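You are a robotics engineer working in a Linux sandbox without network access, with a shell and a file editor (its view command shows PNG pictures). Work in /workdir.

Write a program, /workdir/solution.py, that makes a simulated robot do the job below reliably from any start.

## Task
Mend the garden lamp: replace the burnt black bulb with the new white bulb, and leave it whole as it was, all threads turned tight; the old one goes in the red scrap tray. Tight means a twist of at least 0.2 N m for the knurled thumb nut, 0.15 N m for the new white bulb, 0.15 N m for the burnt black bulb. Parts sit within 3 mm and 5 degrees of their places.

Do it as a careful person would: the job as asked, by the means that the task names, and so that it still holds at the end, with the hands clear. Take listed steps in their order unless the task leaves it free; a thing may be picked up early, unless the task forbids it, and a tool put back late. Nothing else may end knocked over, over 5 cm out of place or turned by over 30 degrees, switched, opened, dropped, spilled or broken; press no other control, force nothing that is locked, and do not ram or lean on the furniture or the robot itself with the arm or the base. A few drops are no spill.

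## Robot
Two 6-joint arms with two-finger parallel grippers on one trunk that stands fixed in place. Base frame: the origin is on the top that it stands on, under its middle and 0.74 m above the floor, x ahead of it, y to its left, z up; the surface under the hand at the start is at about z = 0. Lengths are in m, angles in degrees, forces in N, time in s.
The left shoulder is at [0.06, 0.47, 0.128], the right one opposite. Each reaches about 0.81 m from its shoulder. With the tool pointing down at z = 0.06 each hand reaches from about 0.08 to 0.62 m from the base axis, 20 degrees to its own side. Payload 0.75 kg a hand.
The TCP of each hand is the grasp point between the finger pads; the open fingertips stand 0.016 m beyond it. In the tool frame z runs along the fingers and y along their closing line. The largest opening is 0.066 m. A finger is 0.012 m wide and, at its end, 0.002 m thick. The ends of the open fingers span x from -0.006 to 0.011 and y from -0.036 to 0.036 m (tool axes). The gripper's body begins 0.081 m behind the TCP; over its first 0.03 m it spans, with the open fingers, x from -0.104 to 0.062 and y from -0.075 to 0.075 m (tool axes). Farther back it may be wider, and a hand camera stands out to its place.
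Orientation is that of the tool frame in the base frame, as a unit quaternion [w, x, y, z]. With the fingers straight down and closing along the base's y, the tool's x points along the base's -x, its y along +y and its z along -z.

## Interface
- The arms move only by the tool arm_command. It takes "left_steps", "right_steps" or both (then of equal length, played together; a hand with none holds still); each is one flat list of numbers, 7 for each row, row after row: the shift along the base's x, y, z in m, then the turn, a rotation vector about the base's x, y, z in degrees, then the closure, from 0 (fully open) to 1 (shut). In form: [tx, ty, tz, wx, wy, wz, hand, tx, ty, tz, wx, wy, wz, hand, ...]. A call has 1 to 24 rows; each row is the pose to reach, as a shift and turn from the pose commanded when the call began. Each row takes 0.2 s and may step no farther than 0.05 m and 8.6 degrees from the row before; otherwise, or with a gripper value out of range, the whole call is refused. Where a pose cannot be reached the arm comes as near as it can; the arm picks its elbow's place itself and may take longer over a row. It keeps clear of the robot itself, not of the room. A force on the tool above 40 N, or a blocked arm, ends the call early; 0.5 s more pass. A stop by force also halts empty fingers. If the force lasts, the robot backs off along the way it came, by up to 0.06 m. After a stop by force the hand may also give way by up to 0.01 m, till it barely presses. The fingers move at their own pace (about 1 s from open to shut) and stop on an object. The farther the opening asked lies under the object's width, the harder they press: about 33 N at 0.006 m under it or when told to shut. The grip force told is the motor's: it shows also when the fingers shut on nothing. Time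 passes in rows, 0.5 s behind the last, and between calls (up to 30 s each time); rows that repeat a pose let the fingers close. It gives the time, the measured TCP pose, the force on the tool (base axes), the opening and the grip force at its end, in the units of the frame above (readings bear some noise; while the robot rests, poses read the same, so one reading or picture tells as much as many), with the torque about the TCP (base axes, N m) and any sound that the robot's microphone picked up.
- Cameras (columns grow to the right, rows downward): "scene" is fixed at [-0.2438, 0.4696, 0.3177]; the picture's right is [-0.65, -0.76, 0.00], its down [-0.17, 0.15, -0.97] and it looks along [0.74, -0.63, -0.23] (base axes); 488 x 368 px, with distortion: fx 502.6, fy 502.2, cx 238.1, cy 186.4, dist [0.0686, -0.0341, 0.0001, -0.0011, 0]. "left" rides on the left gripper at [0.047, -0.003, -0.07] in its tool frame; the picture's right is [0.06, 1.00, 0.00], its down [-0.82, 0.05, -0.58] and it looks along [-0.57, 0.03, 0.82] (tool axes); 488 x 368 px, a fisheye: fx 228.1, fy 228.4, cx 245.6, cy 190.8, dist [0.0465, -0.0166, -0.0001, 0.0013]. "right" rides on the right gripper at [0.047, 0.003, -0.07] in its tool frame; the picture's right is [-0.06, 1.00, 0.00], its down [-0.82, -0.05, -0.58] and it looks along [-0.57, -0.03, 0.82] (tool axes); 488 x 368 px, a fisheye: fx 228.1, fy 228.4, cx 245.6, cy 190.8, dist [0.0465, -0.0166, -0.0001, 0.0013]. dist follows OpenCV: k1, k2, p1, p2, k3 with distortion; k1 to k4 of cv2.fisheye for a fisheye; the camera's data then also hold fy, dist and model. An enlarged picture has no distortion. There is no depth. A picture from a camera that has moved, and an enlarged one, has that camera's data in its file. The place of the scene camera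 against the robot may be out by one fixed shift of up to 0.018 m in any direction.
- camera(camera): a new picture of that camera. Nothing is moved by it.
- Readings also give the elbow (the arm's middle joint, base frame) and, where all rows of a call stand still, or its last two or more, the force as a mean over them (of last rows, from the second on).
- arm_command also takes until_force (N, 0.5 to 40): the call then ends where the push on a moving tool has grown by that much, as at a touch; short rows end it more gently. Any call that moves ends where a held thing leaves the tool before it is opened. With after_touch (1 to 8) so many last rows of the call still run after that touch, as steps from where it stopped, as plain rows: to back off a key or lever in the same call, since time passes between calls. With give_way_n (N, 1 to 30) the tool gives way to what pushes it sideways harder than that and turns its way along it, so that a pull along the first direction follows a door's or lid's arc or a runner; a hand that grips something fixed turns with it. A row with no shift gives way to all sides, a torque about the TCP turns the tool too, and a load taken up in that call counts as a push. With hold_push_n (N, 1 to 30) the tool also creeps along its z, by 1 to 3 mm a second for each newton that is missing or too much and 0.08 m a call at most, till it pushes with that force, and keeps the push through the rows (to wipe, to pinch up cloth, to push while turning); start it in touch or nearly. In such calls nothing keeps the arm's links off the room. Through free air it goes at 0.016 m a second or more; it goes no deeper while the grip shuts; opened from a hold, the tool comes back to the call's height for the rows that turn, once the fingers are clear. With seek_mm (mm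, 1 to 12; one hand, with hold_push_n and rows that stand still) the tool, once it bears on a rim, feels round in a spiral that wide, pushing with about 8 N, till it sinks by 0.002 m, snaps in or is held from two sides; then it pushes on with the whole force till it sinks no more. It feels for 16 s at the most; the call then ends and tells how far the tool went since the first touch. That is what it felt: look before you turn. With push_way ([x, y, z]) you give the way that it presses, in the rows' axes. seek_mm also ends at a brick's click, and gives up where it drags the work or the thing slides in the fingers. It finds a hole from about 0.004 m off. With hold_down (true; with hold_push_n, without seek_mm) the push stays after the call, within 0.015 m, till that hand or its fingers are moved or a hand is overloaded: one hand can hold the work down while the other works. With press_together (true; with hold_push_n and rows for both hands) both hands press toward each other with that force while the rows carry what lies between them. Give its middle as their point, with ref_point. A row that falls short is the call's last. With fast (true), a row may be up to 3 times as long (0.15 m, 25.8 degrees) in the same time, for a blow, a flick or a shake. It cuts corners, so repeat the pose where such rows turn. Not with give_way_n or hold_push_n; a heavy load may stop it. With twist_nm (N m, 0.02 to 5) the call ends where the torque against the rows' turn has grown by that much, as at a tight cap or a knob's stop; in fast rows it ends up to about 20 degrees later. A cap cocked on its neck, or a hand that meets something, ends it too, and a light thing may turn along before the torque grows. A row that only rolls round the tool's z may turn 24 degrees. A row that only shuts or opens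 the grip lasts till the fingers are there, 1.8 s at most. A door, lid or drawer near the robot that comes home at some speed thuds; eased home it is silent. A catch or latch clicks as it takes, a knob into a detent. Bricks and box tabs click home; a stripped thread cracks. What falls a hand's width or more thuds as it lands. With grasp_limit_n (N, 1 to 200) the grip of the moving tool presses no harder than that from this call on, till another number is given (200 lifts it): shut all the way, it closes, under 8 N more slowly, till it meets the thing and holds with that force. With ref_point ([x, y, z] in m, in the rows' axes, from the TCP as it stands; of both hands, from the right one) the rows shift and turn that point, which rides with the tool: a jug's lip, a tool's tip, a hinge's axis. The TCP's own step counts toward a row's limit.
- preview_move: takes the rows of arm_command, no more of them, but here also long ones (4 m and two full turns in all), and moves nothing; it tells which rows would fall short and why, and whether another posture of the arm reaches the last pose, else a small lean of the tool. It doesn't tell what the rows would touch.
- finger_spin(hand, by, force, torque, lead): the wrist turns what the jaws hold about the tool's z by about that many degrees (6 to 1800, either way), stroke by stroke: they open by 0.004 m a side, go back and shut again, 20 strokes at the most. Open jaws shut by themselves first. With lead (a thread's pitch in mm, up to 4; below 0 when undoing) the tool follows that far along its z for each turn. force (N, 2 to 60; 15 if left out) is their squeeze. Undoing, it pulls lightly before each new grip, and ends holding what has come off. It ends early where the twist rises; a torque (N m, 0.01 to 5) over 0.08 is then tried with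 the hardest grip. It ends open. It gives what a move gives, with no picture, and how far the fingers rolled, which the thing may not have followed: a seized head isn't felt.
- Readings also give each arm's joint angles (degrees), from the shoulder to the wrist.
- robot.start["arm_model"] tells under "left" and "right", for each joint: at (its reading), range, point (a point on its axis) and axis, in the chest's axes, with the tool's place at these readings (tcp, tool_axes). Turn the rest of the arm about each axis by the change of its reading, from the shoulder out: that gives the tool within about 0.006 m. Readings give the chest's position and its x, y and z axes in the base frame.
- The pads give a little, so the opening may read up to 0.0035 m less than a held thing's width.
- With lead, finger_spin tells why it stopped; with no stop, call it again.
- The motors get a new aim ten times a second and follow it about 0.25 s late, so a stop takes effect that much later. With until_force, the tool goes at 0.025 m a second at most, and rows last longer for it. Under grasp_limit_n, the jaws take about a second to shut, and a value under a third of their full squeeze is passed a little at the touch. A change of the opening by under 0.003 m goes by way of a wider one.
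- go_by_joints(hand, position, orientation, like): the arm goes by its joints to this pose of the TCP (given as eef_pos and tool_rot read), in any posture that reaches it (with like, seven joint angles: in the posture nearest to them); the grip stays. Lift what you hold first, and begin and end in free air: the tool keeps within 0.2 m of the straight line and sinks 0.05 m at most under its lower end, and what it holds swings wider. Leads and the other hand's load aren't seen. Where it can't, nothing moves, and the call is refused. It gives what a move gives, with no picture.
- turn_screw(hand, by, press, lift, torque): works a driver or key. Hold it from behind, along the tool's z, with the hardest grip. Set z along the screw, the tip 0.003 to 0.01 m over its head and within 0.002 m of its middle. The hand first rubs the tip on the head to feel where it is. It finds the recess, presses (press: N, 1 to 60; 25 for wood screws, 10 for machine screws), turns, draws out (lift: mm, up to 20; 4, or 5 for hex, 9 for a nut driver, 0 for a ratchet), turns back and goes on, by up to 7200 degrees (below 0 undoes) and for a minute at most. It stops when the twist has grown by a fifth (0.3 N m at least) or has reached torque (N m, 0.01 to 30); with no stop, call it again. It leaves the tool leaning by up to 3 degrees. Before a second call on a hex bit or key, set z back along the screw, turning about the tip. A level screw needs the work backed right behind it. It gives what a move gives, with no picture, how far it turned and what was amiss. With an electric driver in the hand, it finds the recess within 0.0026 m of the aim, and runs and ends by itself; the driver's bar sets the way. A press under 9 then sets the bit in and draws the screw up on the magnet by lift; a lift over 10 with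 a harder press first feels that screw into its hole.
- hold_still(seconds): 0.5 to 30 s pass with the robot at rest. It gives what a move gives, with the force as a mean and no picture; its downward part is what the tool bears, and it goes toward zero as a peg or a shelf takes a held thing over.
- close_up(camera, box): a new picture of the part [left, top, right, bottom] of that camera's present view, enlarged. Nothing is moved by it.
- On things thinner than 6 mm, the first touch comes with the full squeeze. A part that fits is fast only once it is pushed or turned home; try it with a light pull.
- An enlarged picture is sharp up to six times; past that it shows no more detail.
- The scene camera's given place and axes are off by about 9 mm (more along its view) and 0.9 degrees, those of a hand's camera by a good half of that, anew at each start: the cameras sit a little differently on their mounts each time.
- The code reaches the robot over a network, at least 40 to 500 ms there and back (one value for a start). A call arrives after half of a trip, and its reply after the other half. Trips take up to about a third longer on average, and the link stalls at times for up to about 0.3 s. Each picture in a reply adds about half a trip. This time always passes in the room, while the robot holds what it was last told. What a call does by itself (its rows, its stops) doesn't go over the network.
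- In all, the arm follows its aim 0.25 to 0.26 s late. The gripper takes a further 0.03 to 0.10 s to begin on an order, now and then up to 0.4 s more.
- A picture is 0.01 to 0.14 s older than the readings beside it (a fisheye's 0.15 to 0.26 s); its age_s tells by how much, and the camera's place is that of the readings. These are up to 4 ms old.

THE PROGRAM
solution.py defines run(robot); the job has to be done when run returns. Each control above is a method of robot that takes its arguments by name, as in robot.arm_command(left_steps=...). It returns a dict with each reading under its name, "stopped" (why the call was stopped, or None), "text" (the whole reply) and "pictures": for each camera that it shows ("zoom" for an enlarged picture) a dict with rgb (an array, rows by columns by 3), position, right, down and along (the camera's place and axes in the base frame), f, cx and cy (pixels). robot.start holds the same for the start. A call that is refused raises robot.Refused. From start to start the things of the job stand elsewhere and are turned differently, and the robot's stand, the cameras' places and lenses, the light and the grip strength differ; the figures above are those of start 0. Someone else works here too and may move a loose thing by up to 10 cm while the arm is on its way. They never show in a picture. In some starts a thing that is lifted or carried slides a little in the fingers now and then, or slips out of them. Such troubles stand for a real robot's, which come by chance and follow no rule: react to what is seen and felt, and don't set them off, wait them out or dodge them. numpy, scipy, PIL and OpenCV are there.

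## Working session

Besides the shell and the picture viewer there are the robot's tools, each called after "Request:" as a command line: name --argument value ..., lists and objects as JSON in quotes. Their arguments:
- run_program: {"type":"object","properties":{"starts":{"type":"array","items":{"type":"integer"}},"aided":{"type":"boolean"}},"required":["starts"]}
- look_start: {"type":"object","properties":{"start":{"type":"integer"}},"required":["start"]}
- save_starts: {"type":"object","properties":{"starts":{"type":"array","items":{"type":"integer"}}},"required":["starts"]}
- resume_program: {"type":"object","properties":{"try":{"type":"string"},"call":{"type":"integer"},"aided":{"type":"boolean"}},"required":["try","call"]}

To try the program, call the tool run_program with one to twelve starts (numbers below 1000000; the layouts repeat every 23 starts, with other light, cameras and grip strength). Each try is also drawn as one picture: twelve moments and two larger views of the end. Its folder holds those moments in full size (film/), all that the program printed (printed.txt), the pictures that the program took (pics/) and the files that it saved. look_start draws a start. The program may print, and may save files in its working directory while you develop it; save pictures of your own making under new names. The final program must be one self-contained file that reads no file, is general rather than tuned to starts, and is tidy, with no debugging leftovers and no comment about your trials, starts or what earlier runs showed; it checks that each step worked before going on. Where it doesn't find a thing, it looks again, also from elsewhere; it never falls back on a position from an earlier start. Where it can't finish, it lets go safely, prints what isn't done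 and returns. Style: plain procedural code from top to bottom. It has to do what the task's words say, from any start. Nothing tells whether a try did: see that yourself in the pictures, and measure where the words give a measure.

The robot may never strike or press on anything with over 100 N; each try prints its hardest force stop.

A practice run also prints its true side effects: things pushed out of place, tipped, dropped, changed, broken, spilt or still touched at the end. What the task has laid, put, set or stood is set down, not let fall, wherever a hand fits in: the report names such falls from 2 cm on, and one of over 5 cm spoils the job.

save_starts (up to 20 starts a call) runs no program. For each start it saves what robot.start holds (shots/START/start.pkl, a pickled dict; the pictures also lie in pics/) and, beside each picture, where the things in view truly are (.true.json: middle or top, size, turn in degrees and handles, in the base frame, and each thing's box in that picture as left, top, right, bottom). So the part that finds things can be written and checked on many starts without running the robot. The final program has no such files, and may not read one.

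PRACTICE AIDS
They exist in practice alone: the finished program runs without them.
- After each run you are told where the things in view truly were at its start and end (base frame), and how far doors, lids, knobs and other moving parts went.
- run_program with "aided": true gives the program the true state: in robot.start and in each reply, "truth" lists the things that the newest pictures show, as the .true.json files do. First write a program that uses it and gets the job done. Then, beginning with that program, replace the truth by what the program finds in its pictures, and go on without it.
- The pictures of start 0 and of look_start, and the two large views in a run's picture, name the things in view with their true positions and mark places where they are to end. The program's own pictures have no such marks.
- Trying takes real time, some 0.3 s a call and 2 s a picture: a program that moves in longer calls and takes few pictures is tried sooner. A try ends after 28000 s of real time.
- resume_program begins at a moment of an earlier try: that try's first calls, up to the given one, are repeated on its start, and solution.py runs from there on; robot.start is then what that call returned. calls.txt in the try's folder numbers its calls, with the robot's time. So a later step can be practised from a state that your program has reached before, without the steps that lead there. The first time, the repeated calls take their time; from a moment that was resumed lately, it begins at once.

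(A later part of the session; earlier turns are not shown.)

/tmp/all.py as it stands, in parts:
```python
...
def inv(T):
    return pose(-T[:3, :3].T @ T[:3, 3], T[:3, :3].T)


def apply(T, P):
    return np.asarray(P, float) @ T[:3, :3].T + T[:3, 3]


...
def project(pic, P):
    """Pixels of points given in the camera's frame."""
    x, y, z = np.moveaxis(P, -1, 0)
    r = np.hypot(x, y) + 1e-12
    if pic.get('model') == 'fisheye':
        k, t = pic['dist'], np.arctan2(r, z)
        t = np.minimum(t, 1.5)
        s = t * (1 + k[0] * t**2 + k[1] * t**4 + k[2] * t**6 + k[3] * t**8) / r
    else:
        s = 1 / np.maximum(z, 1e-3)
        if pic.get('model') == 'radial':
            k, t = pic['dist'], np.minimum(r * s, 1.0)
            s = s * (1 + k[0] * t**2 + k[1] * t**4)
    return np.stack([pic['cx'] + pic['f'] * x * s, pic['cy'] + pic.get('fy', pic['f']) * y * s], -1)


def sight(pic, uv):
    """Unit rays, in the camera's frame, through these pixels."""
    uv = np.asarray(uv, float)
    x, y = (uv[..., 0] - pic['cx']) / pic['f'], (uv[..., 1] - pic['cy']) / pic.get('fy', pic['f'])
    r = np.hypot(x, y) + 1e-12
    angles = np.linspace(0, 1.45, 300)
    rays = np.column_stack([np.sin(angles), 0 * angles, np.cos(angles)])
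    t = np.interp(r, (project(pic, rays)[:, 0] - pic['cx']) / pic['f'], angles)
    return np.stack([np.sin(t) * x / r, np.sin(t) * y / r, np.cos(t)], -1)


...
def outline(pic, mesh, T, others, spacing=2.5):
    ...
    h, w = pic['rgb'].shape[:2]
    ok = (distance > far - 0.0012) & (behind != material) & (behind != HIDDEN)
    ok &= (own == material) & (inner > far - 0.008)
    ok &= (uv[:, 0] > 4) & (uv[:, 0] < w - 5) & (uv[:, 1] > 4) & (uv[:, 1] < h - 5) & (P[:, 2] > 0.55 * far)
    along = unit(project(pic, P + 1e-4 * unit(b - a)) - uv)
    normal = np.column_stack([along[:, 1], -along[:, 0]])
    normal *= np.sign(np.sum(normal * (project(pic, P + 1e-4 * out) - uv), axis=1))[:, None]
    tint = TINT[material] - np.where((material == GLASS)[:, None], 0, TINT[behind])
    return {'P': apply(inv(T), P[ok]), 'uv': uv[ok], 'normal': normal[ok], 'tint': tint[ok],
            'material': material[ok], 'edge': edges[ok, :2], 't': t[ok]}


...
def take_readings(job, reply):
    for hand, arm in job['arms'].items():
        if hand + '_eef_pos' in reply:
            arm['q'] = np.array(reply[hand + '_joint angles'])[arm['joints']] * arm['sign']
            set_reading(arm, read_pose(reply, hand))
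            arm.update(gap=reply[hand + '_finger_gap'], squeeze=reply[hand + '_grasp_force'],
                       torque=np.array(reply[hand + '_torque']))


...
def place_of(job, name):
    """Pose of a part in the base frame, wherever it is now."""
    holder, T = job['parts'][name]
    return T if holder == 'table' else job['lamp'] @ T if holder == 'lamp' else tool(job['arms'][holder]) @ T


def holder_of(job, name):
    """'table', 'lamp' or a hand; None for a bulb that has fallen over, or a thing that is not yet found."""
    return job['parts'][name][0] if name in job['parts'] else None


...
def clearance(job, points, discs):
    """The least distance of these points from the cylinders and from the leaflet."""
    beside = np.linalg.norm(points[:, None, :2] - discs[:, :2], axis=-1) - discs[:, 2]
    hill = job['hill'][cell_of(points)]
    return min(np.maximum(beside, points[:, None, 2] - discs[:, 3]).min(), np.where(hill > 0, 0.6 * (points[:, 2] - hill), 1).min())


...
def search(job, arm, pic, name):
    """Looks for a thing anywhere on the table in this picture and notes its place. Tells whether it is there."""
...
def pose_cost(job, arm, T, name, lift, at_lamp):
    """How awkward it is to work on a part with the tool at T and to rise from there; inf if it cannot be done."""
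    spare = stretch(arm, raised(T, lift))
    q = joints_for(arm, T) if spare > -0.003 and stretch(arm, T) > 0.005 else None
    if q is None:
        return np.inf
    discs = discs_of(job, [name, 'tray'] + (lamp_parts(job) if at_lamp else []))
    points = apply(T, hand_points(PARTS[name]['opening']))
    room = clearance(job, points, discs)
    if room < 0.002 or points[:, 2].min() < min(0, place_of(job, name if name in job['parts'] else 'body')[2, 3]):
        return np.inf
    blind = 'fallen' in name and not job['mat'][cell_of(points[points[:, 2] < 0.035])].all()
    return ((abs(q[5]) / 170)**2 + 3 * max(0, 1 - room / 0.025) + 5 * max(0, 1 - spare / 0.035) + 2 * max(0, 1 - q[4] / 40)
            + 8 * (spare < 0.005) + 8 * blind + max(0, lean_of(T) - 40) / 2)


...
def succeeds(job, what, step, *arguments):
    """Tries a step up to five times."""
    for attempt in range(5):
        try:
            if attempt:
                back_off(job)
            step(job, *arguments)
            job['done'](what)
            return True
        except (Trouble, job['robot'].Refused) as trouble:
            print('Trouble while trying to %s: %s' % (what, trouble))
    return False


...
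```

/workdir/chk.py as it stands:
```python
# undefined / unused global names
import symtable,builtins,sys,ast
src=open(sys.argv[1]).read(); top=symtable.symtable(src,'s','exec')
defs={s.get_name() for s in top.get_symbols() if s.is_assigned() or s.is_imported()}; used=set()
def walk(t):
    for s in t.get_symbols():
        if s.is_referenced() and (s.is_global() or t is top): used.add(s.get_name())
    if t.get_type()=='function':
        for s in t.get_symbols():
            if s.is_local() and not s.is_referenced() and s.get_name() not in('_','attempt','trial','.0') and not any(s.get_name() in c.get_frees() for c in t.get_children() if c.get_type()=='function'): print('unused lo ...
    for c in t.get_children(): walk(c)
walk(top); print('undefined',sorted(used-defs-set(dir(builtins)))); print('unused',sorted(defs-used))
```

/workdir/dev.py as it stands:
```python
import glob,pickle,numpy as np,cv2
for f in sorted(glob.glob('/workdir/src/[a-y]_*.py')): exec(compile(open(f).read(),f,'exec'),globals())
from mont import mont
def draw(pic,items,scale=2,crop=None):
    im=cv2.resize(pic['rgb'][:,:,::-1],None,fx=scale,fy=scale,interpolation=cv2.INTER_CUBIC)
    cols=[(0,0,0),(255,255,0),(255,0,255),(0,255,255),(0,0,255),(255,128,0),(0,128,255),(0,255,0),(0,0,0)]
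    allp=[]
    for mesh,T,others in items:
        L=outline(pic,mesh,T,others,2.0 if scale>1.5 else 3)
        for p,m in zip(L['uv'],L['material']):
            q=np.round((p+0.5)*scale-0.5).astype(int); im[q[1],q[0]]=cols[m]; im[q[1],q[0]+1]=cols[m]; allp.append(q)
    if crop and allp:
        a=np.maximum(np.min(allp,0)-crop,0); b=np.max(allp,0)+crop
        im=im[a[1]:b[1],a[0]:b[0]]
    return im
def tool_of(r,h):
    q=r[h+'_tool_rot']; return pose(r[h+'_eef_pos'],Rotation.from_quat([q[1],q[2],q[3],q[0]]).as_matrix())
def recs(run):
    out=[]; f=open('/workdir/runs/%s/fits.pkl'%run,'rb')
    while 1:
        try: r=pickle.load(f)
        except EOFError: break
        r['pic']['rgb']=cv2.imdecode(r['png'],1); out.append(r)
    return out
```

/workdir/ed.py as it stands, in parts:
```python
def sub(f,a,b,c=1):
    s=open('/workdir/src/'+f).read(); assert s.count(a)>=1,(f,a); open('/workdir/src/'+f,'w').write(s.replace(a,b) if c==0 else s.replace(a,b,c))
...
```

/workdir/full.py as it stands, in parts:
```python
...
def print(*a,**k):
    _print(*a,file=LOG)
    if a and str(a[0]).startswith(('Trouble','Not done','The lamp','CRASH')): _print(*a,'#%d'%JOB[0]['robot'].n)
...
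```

```bash
cd /workdir; cat src/g_look.py src/h_way.py src/i_find.py
```

```text
# ---------------------------------------------------------------- calibrating and looking

# The estimate holds, for each arm, six joint offsets (degrees) and its camera's turn (degrees) and shift (mm),
# and then the lamp's x, y (mm) and heading (degrees).
SLOT = {'left': 0, 'right': 12}
SPREAD = np.array(([2.0, 1.5, 1.5, 4.0, 3.0, 3.0] + [0.4] * 3 + [4.0] * 3) * 2 + [100.0, 100.0, 30.0])
DRIFT = np.array(([0.02] * 6 + [0.0] * 6) * 2 + [0.1, 0.1, 0.1])


def mount_of(arm, x):
    v = x[SLOT[arm['hand']] + 6:][:6]
    return pose(v[3:] / 1000, rot(np.radians(v[:3]))) @ arm['nominal']


def camera_of(arm, x):
    return chain(arm, arm['q'] + x[SLOT[arm['hand']]:][:6])[0] @ mount_of(arm, x)


def lamp_of(x):
    return pose((x[24] / 1000, x[25] / 1000, 0), rot_z(x[26]))


def correct(job, predict, found, floor):
    """Takes a fitted pose into the estimate; predict gives that pose for an estimate."""
    def residual(x):
        D = inv(found['T']) @ predict(x)
        return np.r_[rotvec(D), D[:3, 3]]
    x0, P = job['x'], job['P'] + np.diag(DRIFT**2)
    noise = 2 * np.linalg.inv(found['info'] + np.eye(6)) + np.diag(np.repeat([np.radians(floor[0]), floor[1]], 3)**2)
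    x = x0
    for _ in range(2):
        r = residual(x)
        H = np.column_stack([residual(x + 1e-3 * e) - r for e in np.eye(len(x))]) / 1e-3
        K = P @ H.T @ np.linalg.inv(H @ P @ H.T + noise)
        x = x0 - K @ (r + H @ (x0 - x))
    P = P - K @ H @ P
    job['x'], job['P'] = x, (P + P.T) / 2
    for hand, arm in job['arms'].items():
        arm['offset'], arm['mount'] = x[SLOT[hand]:][:6], mount_of(arm, x)


def loosen_lamp(job, T, mm, degrees):
    """Starts the lamp's part of the estimate afresh at the pose T."""
    job['x'][24:] = 1000 * T[0, 3], 1000 * T[1, 3], heading(T[:3, 0])
    job['P'][24:], job['P'][:, 24:] = 0, 0
    job['P'][24:, 24:] = np.diag([mm**2, mm**2, degrees**2])


def snap(job, arm):
    """A picture of the hand's camera; the arm's joints are brought up to its moment."""
    pic = dict(call(job, 'camera', camera=arm['hand'])['pictures'][arm['hand']])
    set_reading(arm, camera_pose(pic) @ inv(arm['nominal']))
    return pic


def eye(arm):
    return tool(arm) @ arm['mount']


def place_of(job, name):
    """Pose of a part in the base frame, wherever it is now."""
    holder, T = job['parts'][name]
    return T if holder == 'table' else job['lamp'] @ T if holder == 'lamp' else tool(job['arms'][holder]) @ T


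def holder_of(job, name):
    """'table', 'lamp' or a hand; None for a bulb that has fallen over, or a thing that is not yet found."""
    return job['parts'][name][0] if name in job['parts'] else None


def held_by(job, arm):
    return next((name for name, (holder, _) in job['parts'].items() if holder == arm['hand']), None)


def lamp_parts(job):
    return [name for name in job['parts'] if holder_of(job, name) == 'lamp']


def standing(T):
    return pose(T[:3, 3], rot_z(heading(T[:3, 0])))


def shape_of(job, name):
    """Shape of a part as it shows now: under the guard, the glass only veils what is behind it."""
    if name == 'glass' and {'glass', 'guard'} <= set(job['seated']):
        return recoloured(PARTS[name]['shape'], MAT)
    return PARTS[name]['shape']


def around(job, arm, leave_out):
    """The fingers and everything known but these parts, in the frame of the hand's camera."""
    view = inv(eye(arm))
    return [moved(inv(arm['mount']), finger_shape(arm['gap']))] + [
        moved(view @ place_of(job, name), shape_of(job, name)) for name in job['parts'] if name not in leave_out]


def see_fingers(job, arm, pic):
    """Finds how the camera sits on the hand from the outline of the fingers."""
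    fingers, T = finger_shape(arm['gap']), inv(arm['mount'])
    found = best_fit(fit(pic, fingers, T @ pose((0, 0, dz)), [], [0.3] * 3 + [5] * 3, (12, 8, 5, 3, 1.5, 0.8), T)
                     for dz in (0, -0.006, 0.006))
    if found['share'] > 0.6:
        correct(job, lambda x: inv(mount_of(arm, x)), found, (0.05, 0.0001))
    return found['share'] > 0.6


def lamp_shape(job):
    """The body with the parts that are known to sit in their seats."""
    return joined(*[moved(job['parts'][name][1], shape_of(job, name)) for name in job['seated']])


def see_lamp(job, arm, pic, reach=0):
    """Fits the lamp near its known place and corrects the estimate. Tells whether it was there."""
    shape, others = lamp_shape(job), around(job, arm, job['seated'])
    T = inv(eye(arm)) @ lamp_of(job['x'])
    found = fit(pic, shape, T, others, [1, 1, 4, 5, 5, 2], (4, 2, 1.2, 0.8))
    if found['share'] < 0.75 or reach:
        loose = [8] * 3 + [25] * 3 if reach else [1, 1, 8, 12, 12, 3]
        T = slide(pic, shape, T, others, reach or 24)[1]
        found = best_fit([found, fit(pic, shape, T, others, loose, (6, 4, 3, 1.5, 0.8, 0.8))])
    job['note']('lamp', arm, pic, shape, found, others)
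    if found['share'] < (0.6 if found['count'] > 80 else 0.85) or found['count'] < 35:
        return False
    shift = inv(lamp_of(job['x'])) @ eye(arm) @ found['T']
    if not reach and (norm(shift[:2, 3]) > 0.002 or abs(heading(shift[:3, 0])) > 0.8):
        loosen_lamp(job, eye(arm) @ found['T'], 5, 3)
    correct(job, lambda x: inv(camera_of(arm, x)) @ lamp_of(x), found, (0.15, 0.0004))
    seen, level = eye(arm) @ found['T'], lamp_of(job['x'])
    near = np.clip(apply(inv(level), tool(arm)[:3, 3]), (-0.066, 0, 0.03), (0.066, 0, 0.045))
    job['lamp'] = pose(apply(seen, near) - apply(level, near)) @ level
    return True


def fit_held(arm, pic, name, T, others):
    """Fits a held part that was last at T. It may have slid down the fingers; the guard, or a part that was knocked, may also have swung."""
    part, down = PARTS[name], -eye(arm)[2, :3]
    turn, widths = 4 if part['period'] else 0.01, (4, 2, 1.2, 0.8)
    starts = [pose(down * slid) @ T for slid in (0, 0.003, 0.006, 0.009)]
    found = best_fit((fit(pic, part['shape'], S, others, [0.3, 0.3, turn, 3, 3, 3], widths) for S in starts), 'even')
    starts, pivot = [found['T']] * (name == 'guard' or arm['knocked']), inv(arm['mount']) @ pose(part['pad'])
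    if found['even'] < (0.8 if arm['knocked'] else 0.6):
        starts += [pivot @ pose((0, 0, dz), spin((0, 1, 0), a)) @ inv(pivot) @ T for a in (-22, -10, 10, 22) for dz in (0, 0.005)]
    swung = best_fit([found] + [fit(pic, part['shape'], S, others, [5, 5, turn, 4, 4, 4], widths) for S in starts], 'even')
    return swung if name == 'guard' or swung['even'] > found['even'] + 0.06 else found


def fit_loose(pic, name, T, others, at_lamp):
    """Fits a part that was last at T; the guard may sit askew on the lamp."""
    shape, turn = PARTS[name]['shape'], 4 if PARTS[name]['period'] else 0.01
    found = fit(pic, shape, T, others, [0.3, 0.3, turn, 3, 3, 3], (4, 2, 1.2, 0.8))
    if found['share'] < 0.75:
        found = best_fit([found, fit(pic, shape, slide(pic, shape, T, others, 24)[1], others, [0.3, 0.3, turn, 5, 5, 4])])
    if at_lamp and name == 'guard':
        askew = fit(pic, shape, found['T'], others, [5, 5, turn, 4, 4, 4], (4, 2, 1.2, 0.8))
        found = askew if askew['share'] > found['share'] - 0.01 else found
    return found


def see_part(job, arm, pic, name, least=0.55):
    """Fits a loose or held part near its known place and notes where it is. Tells whether it was there."""
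    holder, T, others = job['parts'][name][0], inv(eye(arm)) @ place_of(job, name), around(job, arm, [name])
    found = fit_held(arm, pic, name, T, others) if holder == arm['hand'] else fit_loose(pic, name, T, others, holder == 'lamp')
    job['note'](name, arm, pic, PARTS[name]['shape'], found, others)
    if found['share'] < least or found['count'] < 25:
        return False
    T = eye(arm) @ found['T']
    job['parts'][name] = holder, standing(T) if holder == 'table' else inv(job['lamp'] if holder == 'lamp' else tool(arm)) @ T
    return True


# ---------------------------------------------------------------- free room and ways through it

CELL = 0.01
CELLS = np.stack(np.meshgrid(np.arange(0, 0.7, CELL), np.arange(-0.6, 0.6, CELL), [0.0], indexing='ij'), -1)[:, :, 0]
HIGH = 0.16     # a height of the TCP at which the fingers pass over every part


def cell_of(points):
    index = np.round((np.asarray(points)[..., :2] - CELLS[0, 0, :2]) / CELL).astype(int)
    return tuple(np.moveaxis(np.clip(index, 0, np.array(CELLS.shape[:2]) - 1), -1, 0))


def chart(job, arm, pic):
    """Notes where the picture shows bare mat, and where paper: a leaflet that stands and leans back."""
    masks, P = colours(pic), apply(inv(eye(arm)), CELLS)
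    uv, far = project(pic, P), np.linalg.norm(P, axis=-1)
    h, w = pic['rgb'].shape[:2]
    seen = (uv[..., 0] > 3) & (uv[..., 0] < w - 4) & (uv[..., 1] > 3) & (uv[..., 1] < h - 4) & (P[..., 2] > 0.5 * far) & (far < 0.5)
    mat, white = (sample(masks[m].astype(np.float32), uv) > 0.9 for m in (MAT, WHITE))
    dark = sample(ndimage.maximum_filter(masks[BLACK], 5).astype(np.float32), uv) > 0
    doubt = seen & ~mat & ~dark
    known = joined(*[recoloured(mesh, BLACK) for mesh in around(job, arm, [])])
    doubt[doubt] = first_hit(known, unit(P[doubt]))[0] > 1
    job['free'] = job['free'] & ~doubt | seen & mat
    job['mat'] |= seen & mat
    job['paper'] |= doubt & white
    labels, count = ndimage.label(job['paper'] & ~job['mat'], np.ones((3, 3)))
    sheets = np.isin(labels, 1 + np.flatnonzero(np.bincount(labels.ravel(), minlength=count + 1)[1:] > 45))
    behind = np.cumsum(np.cumsum(sheets, axis=0) > 0, axis=0) * CELL
    job['hill'] = ndimage.maximum_filter(np.minimum(1.55 * behind, 0.27), 3)


def hand_points(gap):
    """Points on the outside of the hand, in the tool's frame."""
    g = 500 * gap
    fingers = [(x, side * (g + y), z) for side in (-1, 1) for x, y, z in
               [(3, 2, 16), (-11, 13, -10), (13, 13, -10), (-21, 23, -34), (18, 23, -34), (-22, 32, -58), (22, 32, -58)]]
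    body = [(x, y, z) for x in (-104, -63, -21, 21, 62) for y in (-75, -37, 0, 37, 75) for z in (-81, -111) if x > -100 or abs(y) < 40]
    camera = [(x, y, -62) for x in (32, 62) for y in (-15, 15)]
    back = [(-125, -25, -120), (-125, 25, -120)] + [(x, y, -200) for x in (-45, 45) for y in (-45, 45)]
    return np.array(fingers + body + camera + back) / 1000


def discs_of(job, leave_out):
    """Upright cylinders (x, y, radius, top) round the camera pole and the parts that stand on the table or the lamp."""
    discs = [(0.0, 0.0, 0.03, 2.0), (0.0, 0.0, 0.055, 0.12)]
    for name, (holder, _) in job['parts'].items():
        if holder in ('table', 'lamp') and name not in leave_out:
            T = place_of(job, name)
            discs += [(*apply(T, (x, 0, 0))[:2], radius, T[2, 3] + top) for x, radius, top in PARTS[name]['discs']]
    return np.array(discs)


def clearance(job, points, discs):
    """The least distance of these points from the cylinders and from the leaflet."""
    beside = np.linalg.norm(points[:, None, :2] - discs[:, :2], axis=-1) - discs[:, 2]
    hill = job['hill'][cell_of(points)]
    return min(np.maximum(beside, points[:, None, 2] - discs[:, 3]).min(), np.where(hill > 0, 0.6 * (points[:, 2] - hill), 1).min())


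def at_height(T, z):
    return raised(T, z - T[2, 3])


def travel(job, arm, T):
    """Goes up, across and down to the pose T: an empty hand over everything, a loaded one no higher than it has to."""
    here, name, points, discs = tool(arm), held_by(job, arm), hand_points(arm['gap']), discs_of(job, [])
    if name:
        points = np.vstack([points, apply(job['parts'][name][1], PARTS[name]['shape']['points'][::5])])
    near = norm(T[:2, 3] - here[:2, 3]) < 0.012 and norm(twist(here, T)[3:]) < 0.2
    lowest = max(here[2, 3], T[2, 3], 0 if name or near else HIGH)
    middle = pose((0.27, (here[1, 3] + T[1, 3]) / 2, 0))
    for height in np.arange(lowest, lowest + 0.16, 0.012):
        for turns in ([], [middle @ pose(R=here[:3, :3]), middle @ pose(R=T[:3, :3])]):
            way = [reachable(arm, at_height(P, height)) for P in [here, *turns, T]]
            if any(P is None for P in way):
                continue
            swept = np.vstack([apply(P, points) for A, B in zip(way, way[1:]) for P, _ in straight_way(arm, A, B, 0.025)])
            if near or swept[:, 2].min() > 0.038 and clearance(job, swept, discs) > (0.01 if height < HIGH else 0.004):
                for P in way + [T]:
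                    if P is T and norm(twist(way[-1], T)) > 1e-4 or P is way[-1] or norm(twist(tool(arm), P)[:3]) > 0.006:
                        move(job, arm, P, 0.022 if name else 0.035)
                return
    raise Trouble('the %s arm finds no clear way' % arm['hand'])


def standby(arm):
    return pose((0.27, 0.44 if arm['hand'] == 'left' else -0.44, 0.22), upright(0))


def park(job, arm):
    if norm(twist(tool(arm), standby(arm))[:3]) > 0.04:
        travel(job, arm, standby(arm))


def use(job, arm):
    """Makes room for this arm."""
    for other in job['arms'].values():
        if other is not arm:
            park(job, other)


# ---------------------------------------------------------------- finding things

TOUR = [('right', 0.22, -0.30), ('right', 0.36, -0.22), ('right', 0.20, -0.08), ('right', 0.38, -0.05),
        ('left', 0.20, 0.05), ('left', 0.38, 0.03), ('left', 0.42, 0.18), ('left', 0.22, 0.22)]


def likely_spots(arm, pic, name, others):
    """Places on the table where the picture shows the part's colour with mat round it, the likeliest first."""
    part, masks, camera = PARTS[name], colours(pic), eye(arm)
    blur = 0.3 * part['size'] * pic['f'] / (camera[2, 3] - part['middle'])
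    score = (cv2.GaussianBlur(masks[part['colour']].astype(np.float32), (0, 0), blur)
             * cv2.GaussianBlur(masks[MAT].astype(np.float32), (0, 0), 2.2 * blur))
    v, u = np.nonzero((score == ndimage.maximum_filter(score, int(2 * blur) + 1)) & (score > 0.06))
    rays = sight(pic, np.column_stack([u, v])[np.argsort(-score[v, u])]).reshape(-1, 3)
    rays = rays[first_hit(joined(*others), rays)[0] > 1] @ camera[:3, :3].T
    spots = [camera[:3, 3] + ray * (part['middle'] - camera[2, 3]) / ray[2] for ray in rays if ray[2] < -0.45]
    return [(x, y, 0) for x, y, _ in spots if 0.03 < x < 0.63 and abs(y) < 0.58][:4]


def search(job, arm, pic, name):
    """Looks for a thing anywhere on the table in this picture and notes its place. Tells whether it is there."""
    part, lamp = PARTS[name], name == 'body'
    shape = lamp_shape(job) if lamp else part['shape']
    others = around(job, arm, lamp_parts(job) if lamp else [name, name.replace('fallen ', '')])
    yaw = heading(place_of(job, name)[:3, 0]) if name in job['parts'] else 0.0
    yaws = yaw - part['period'] / 2 + np.arange(0, part['period'] or 1, 15)
    sigma = [5, 5, 10, 25, 25, 20] if lamp else [1, 1, 10 if part['period'] else 0.01, 10, 10, 8]
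    for spot in likely_spots(arm, pic, name, others):
        reach = 6 + 0.3 * part['size'] * pic['f'] / eye(arm)[2, 3]
        tries = sorted((slide(pic, shape, inv(eye(arm)) @ pose(spot, rot_z(a)), others, reach) for a in yaws), key=lambda t: -t[0])
        found = best_fit(fit(pic, shape, T, others, sigma, (6, 4, 3, 1.5, 0.8, 0.8)) for _, T in tries[:2])
        T = eye(arm) @ found['T']
        job['note']('search ' + name, arm, pic, shape, found, others)
        whole = len(outline(pic, shape, found['T'], [])['P'])
        if found['share'] > 0.68 and found['count'] > max(25, 0.6 * whole) and abs(T[2, 3]) < (0.04 if lamp else 0.015):
            if lamp:
                job['lamp'] = pose((*T[:2, 3], 0), standing(T)[:3, :3])
                loosen_lamp(job, T, 25, 8)
            else:
                job['parts'][name] = 'table', standing(T)
            return True
    return False


def view_from(job, arm, spot, height, turn=0.0, back=0.0):
    """A picture from over this spot, or from as near to it as the arm gets; None if it gets nowhere near."""
    azimuth, discs = bearing(arm, spot), discs_of(job, [])
    for short in np.arange(back, back + 0.2, 0.03):
        T = reachable(arm, pose(np.r_[spot[:2], height] - short * rot_z(azimuth)[:, 0], upright(azimuth + turn)), 25)
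        if T is not None and clearance(job, apply(T, hand_points(arm['gap'])), discs) > 0.02:
            use(job, arm)
            travel(job, arm, T)
            return snap(job, arm)
    return None


def on_seat(job, arm, pic, name):
    """Looks whether a loose part lies in its place on the lamp, and notes it if so."""
    if 'rest' not in PARTS[name] or not see_lamp(job, arm, pic):
        return False
    before, job['parts'][name] = job['parts'][name], ('lamp', on_lamp(name, 'rest'))
    if see_part(job, arm, pic, name, 0.7) and norm(job['parts'][name][1][:2, 3] - on_lamp(name, 'rest')[:2, 3]) < 0.005:
        return True
    job['parts'][name] = before
    return False


def find(job, name):
    """Searches for a thing, first round its last known place: standing on the table, on its seat, or fallen over."""
    busy = [arm for arm in job['arms'].values() if held_by(job, arm)]
    views = [(job['arms'][hand], np.array([x, y, 0]), 0.24, turn) for turn in (0, 50) for hand, x, y in TOUR]
    near_lamp = name in job['parts'] and norm(place_of(job, name)[:2, 3] - job['lamp'][:2, 3]) < 0.1
    if name in job['parts']:
        last = place_of(job, name)[:3, 3]
        arm = min(busy or job['arms'].values(), key=lambda a: norm(tool(a)[:3, 3] - last))
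        views.sort(key=lambda v: norm(v[1] - last) + 0.1 * (v[0] is not arm) + 0.3 * bool(v[3]))
        views = [(arm, last, 0.2, turn) for turn in (0, 80, -80)] + views
    for arm, spot, height, turn in views:
        pic = view_from(job, arm, spot, height, turn) if not busy or arm is busy[0] else None
        if pic is None:
            continue
        if near_lamp and on_seat(job, arm, pic, name):
            return
        if search(job, arm, pic, name) and (name != 'body' or see_lamp(job, arm, pic, 10)):
            return
        if 'fallen ' + name in PARTS and search(job, arm, pic, 'fallen ' + name):
            job['parts'].pop(name, None)
            return
    raise Trouble('the %s is not to be found' % name)


def locate(job, arm, name):
    """Looks at a part and searches for it if it is not there. It is a trouble if it has fallen over, or off the lamp."""
    holder, pic = holder_of(job, name), snap(job, arm)
    if holder == 'lamp' and not see_lamp(job, arm, pic):
        find(job, 'body')
    elif name not in job['seated'] and not see_part(job, arm, pic, name):
        find(job, name)
    if holder_of(job, name) != holder:
        raise Trouble('the %s has fallen' % name)


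def calibrate(job, arm):
    """Looks at the lamp from several sides, which tells how far the arm's joints are off their readings."""
    good = 0
    for turn, back, height in [(0, 0.05, 0.21), (70, 0.02, HIGH), (-70, 0.02, HIGH), (0, 0.13, HIGH), (35, 0, 0.2), (-35, 0.08, 0.2)]:
        pic = view_from(job, arm, job['lamp'][:3, 3], height, turn, back)
        if pic is not None and (see_lamp(job, arm, pic, 10 if good else 44) or search(job, arm, pic, 'body') and see_lamp(job, arm, pic, 10)):
            good += 1
            if good > 2:
                chart(job, arm, pic)
            if good == 4:
                return
    if good < 2:
        raise Trouble('the %s hand gets no good view of the lamp' % arm['hand'])


def survey(job):
    """Finds the lamp, the tray and the new bulb, calibrates both arms and charts the table."""
    arms, pictures = job['arms'], job['robot'].start['pictures']
    sure = {hand: see_fingers(job, arm, dict(pictures[hand])) for hand, arm in arms.items()}
    seen = any(search(job, arm, dict(pictures[hand]), 'body') for hand, arm in arms.items())
    for hand, arm in arms.items():
        jump(job, arm, joints_for(arm, raised(standby(arm), 0.02)))
        if not sure[hand]:
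            see_fingers(job, arm, snap(job, arm))
    if not seen:
        find(job, 'body')
    for hand in ('left', 'right'):
        calibrate(job, arms[hand])
        for spot in [np.array([x, y, 0]) for side, x, y in TOUR if side == hand]:
            pic = view_from(job, arms[hand], spot, 0.24)
            if pic is not None:
                for name in ('tray', 'new bulb'):
                    if name not in job['parts']:
                        search(job, arms[hand], pic, name)
                chart(job, arms[hand], pic)
    for name in ('tray', 'new bulb'):
        if name not in job['parts']:
            find(job, name)
```

```bash
cd /workdir; python3 - <<'E'
from ed import sub
import inspect
print(inspect.getsource(sub))
E
grep -n "'edge'\|\['t'\]\|\['torque'\]\|radial\|'info'\]\|'mat'\]\|STEEL\|'middle'\|'spare'\|'extra'" src/[a-y]_*.py | cut -c1-150; cat src/[a-y]_*.py | awk '{l=length($0); if(l>140)a++; if(l>130)b++; if(l>120)c++} END{print a,b,c}'; cat tv.py | head -30; ls
```

```text
def sub(f,a,b,c=1):
    s=open('/workdir/src/'+f).read(); assert s.count(a)>=1,(f,a); open('/workdir/src/'+f,'w').write(s.replace(a,b) if c==0 else s.replace(a,b,c))

src/a_geom.py:74:        if pic.get('model') == 'radial':
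src/b_mesh.py:5:MAT, CAST, BRASS, BLACK, WHITE, GLASS, STEEL, RED, HIDDEN = range(9)
src/c_parts.py:33:    return joined(lathe([(4, 0), (9, 3), (12, 6)], HIDDEN, 12), lathe([(12, 6), (13, 7.5), (13, 24)], STEEL, 24),
src/d_fit.py:57:            'material': material[ok], 'edge': edges[ok, :2], 't': t[ok]}
src/g_look.py:31:    noise = 2 * np.linalg.inv(found['info'] + np.eye(6)) + np.diag(np.repeat([np.radians(floor[0]), floor[1]], 3)**2)
src/h_way.py:27:    job['mat'] |= seen & mat
src/h_way.py:29:    labels, count = ndimage.label(job['paper'] & ~job['mat'], np.ones((3, 3)))
src/i_find.py:12:    blur = 0.3 * part['size'] * pic['f'] / (camera[2, 3] - part['middle'])
src/i_find.py:18:    spots = [camera[:3, 3] + ray * (part['middle'] - camera[2, 3]) / ray[2] for ray in rays if ray[2] < -0.45]
src/j_hand.py:44:    blind = 'fallen' in name and not job['mat'][cell_of(points[points[:, 2] < 0.035])].all()
src/k_job.py:102:        if left < max(part['spare'] + 0.0013, 0.003):
src/k_job.py:106:        strokes(job, arm, name, min(left - part['spare'], 0.0048) / part['pitch'] * 360, part['spin'])
src/k_job.py:117:        end = wring(job, arm, name, 1800, part['wring'], part['tight'] * (1 - 0.03 * attempt), part['extra'])
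3 10 44
# tv.py RUN key from to : truth of a thing at each fit record
from dev import *
import sys
np.set_printoptions(suppress=True,precision=1,linewidth=170)
NAMES={'body':'cast lamp body','guard':'wire lamp guard','glass':'lamp glass','nut':'knurled thumb nut','old':'burnt black bulb','new':'new white bulb','tray':'red scrap tray'}
def recs0(run):
    out=[]; f=open('/workdir/runs/%s/fits.pkl'%run,'rb')
    while 1:
        try: r=pickle.load(f)
        except EOFError: break
        out.append(r)
    return out
if __name__=='__main__':
  last=None
  for r in recs0(sys.argv[1]):
    if int(sys.argv[3])<=r['n']<=int(sys.argv[4]):
        s=' '.join('%s%s y%d t%s'%(k,(np.array(t['centre'])*1000).round().astype(int).tolist(),t['yaw'],t.get('tilt')) for k in sys.argv[2].split(',') for t in r['truth'] if t['name']==NAMES[k] and 'centre' in t).replace(', ',',')
        if s!=last: print(r['n'],r['hand'][0],r['tag'],'%.2f'%r['share'],'tcp',((r['eye']@inv(r['mount']))[:3,3]*1000).round().astype(int).tolist(),s)
        last=s
__pycache__
ba.py
build.sh
chk.py
col.py
crop.py
d6_1.pkl
d6_24.pkl
dev.py
devrun.py
e.py
ed.py
exp.py
exp2.py
exp3.py
exp4.py
exp5.py
exp6.py
fing.pkl
full.py
handeye6.pkl
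lamp1.pkl
lamp2.pkl
layouts.txt
m.png
model0.py
mont.py
o1.txt
o2.txt
pics
runs
shots
sl.py
solution.py
src
src_028
src_031
start0
t1.py
t10.py
t11.py
t12.py
t13.py
t14.py
t15.py
t16.py
t17.py
t18.py
t19.py
t2.py
t20.py
t21.py
t22.py
t23.py
t24.py
t25.py
t26.py
t27.py
t3.py
t4.py
t5.py
t6.py
t7.py
t8.py
t9.py
tm.py
truth.py
tv.py
v
```

```bash
cd /workdir; python3 - <<'E'
from ed import sub
sub('j_hand.py',"""    room = clearance(job, points, discs)
    if room < 0.002 or points[:, 2].min() < min(0, place_of(job, name if name in job['parts'] else 'body')[2, 3]):
""","""    room = clearance(job, points, discs)
    floor = min(0, place_of(job, name)[2, 3]) if holder_of(job, name) == 'table' else 0
    if room < 0.002 or points[:, 2].min() < floor:
""")
sub('d_fit.py',"""    return {'P': apply(inv(T), P[ok]), 'uv': uv[ok], 'normal': normal[ok], 'tint': tint[ok],
            'material': material[ok], 'edge': edges[ok, :2], 't': t[ok]}""","""    return {'P': apply(inv(T), P[ok]), 'uv': uv[ok], 'normal': normal[ok], 'tint': tint[ok], 'material': material[ok]}""")
sub('f_move.py',"""            arm.update(gap=reply[hand + '_finger_gap'], squeeze=reply[hand + '_grasp_force'],
                       torque=np.array(reply[hand + '_torque']))""","""            arm.update(gap=reply[hand + '_finger_gap'], squeeze=reply[hand + '_grasp_force'])""")
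sub('a_geom.py','''    """Pixels of points given in the camera's frame."""
    x, y, z = np.moveaxis(P, -1, 0)
    r = np.hypot(x, y) + 1e-12
    if pic.get('model') == 'fisheye':
        k, t = pic['dist'], np.arctan2(r, z)
        t = np.minimum(t, 1.5)
        s = t * (1 + k[0] * t**2 + k[1] * t**4 + k[2] * t**6 + k[3] * t**8) / r
    else:
        s = 1 / np.maximum(z, 1e-3)
        if pic.get('model') == 'radial':
            k, t = pic['dist'], np.minimum(r * s, 1.0)
            s = s * (1 + k[0] * t**2 + k[1] * t**4)
    return np.stack([pic['cx'] + pic['f'] * x * s, pic['cy'] + pic.get('fy', pic['f']) * y * s], -1)
''','''    """Pixels of points given in the frame of a hand's camera, which is a fisheye."""
    x, y, z = np.moveaxis(P, -1, 0)
    r = np.hypot(x, y) + 1e-12
    k, t = pic['dist'], np.minimum(np.arctan2(r, z), 1.5)
    s = t * (1 + k[0] * t**2 + k[1] * t**4 + k[2] * t**6 + k[3] * t**8) / r
    return np.stack([pic['cx'] + pic['f'] * x * s, pic['cy'] + pic['fy'] * y * s], -1)
''')
sub('a_geom.py',"(uv[..., 1] - pic['cy']) / pic.get('fy', pic['f'])","(uv[..., 1] - pic['cy']) / pic['fy']")
sub('k_job.py','"""Tries a step up to five times."""\n    for attempt in range(5):','"""Tries a step up to six times."""\n    for attempt in range(6):')
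E
python3 - <<'E'
import pickle,glob
for f in glob.glob('/workdir/shots/*/start.pkl'):
    s=pickle.load(open(f,'rb'))
    print(f.split('/')[-2],[(s['pictures'][h].get('model'),'fy' in s['pictures'][h]) for h in ('left','right')],end='; ')
E
cat > final.py <<'E'
# builds solution.py without the development hooks
import glob,re,subprocess,sys
s=''.join(open(f).read() for f in sorted(glob.glob('/workdir/src/[a-y]_*.py')))
s=''.join(l for l in s.splitlines(True) if not re.match(r"\s*job\['(say|note|log|trace|done)'\]",l))
assert not re.search(r"job\['(say|note|log|trace|done)'\]",s)
open(sys.argv[1] if len(sys.argv)>1 else '/workdir/solution.py','w').write(s)
compile(s,'solution.py','exec'); print(len(s.splitlines()),'lines')
E
python3 final.py /tmp/all.py; python3 chk.py /tmp/all.py | tail -2; python3 -m pyflakes /tmp/all.py 2>&1 | head; awk 'length($0)>125{print FILENAME":"FNR": "length($0)}' src/[a-y]_*.py | tr '\n' ' '
```

```text
3 [('fisheye', True), ('fisheye', True)]; 23 [('fisheye', True), ('fisheye', True)]; 8 [('fisheye', True), ('fisheye', True)]; 5 [('fisheye', True), ('fisheye', True)]; 17 [('fisheye', True), ('fisheye', True)]; 21 [('fisheye', True), ('fisheye', True)]; 9 [('fisheye', True), ('fisheye', True)]; 2 [('fisheye', True), ('fisheye', True)]; 11 [('fisheye', True), ('fisheye', True)]; 25 [('fisheye', True), ('fisheye', True)]; 13 [('fisheye', True), ('fisheye', True)]; 6 [('fisheye', True), ('fisheye', True)]; 14 [('fisheye', True), ('fisheye', True)]; 19 [('fisheye', True), ('fisheye', True)]; 24 [('fisheye', True), ('fisheye', True)]; 7 [('fisheye', True), ('fisheye', True)]; 0 [('fisheye', True), ('fisheye', True)]; 22 [('fisheye', True), ('fisheye', True)]; 20 [('fisheye', True), ('fisheye', True)]; 10 [('fisheye', True), ('fisheye', True)]; 18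 [('fisheye', True), ('fisheye', True)]; 15 [('fisheye', True), ('fisheye', True)]; 12 [('fisheye', True), ('fisheye', True)]; 16 [('fisheye', True), ('fisheye', True)]; 4 [('fisheye', True), ('fisheye', True)]; 1 [('fisheye', True), ('fisheye', True)]; 1750 lines
undefined []
unused ['run', 'set_aside']
python3.13: No module named pyflakes
src/c_parts.py:11: 128 src/c_parts.py:38: 126 src/c_parts.py:44: 141 src/c_parts.py:95: 136 src/d_fit.py:127: 127 src/f_move.py:177: 126 src/g_look.py:137: 141 src/g_look.py:144: 130 src/g_look.py:164: 127 src/g_look.py:169: 126 src/h_way.py:20: 132 src/h_way.py:40: 135 src/h_way.py:60: 132 src/i_find.py:32: 131 src/i_find.py:108: 134 src/i_find.py:110: 142 src/j_hand.py:72: 129 src/j_hand.py:156: 133 src/j_hand.py:339: 128 
```

```bash
cd /workdir; cp -r src src_036; python3 final.py
```

```text
1750 lines
```

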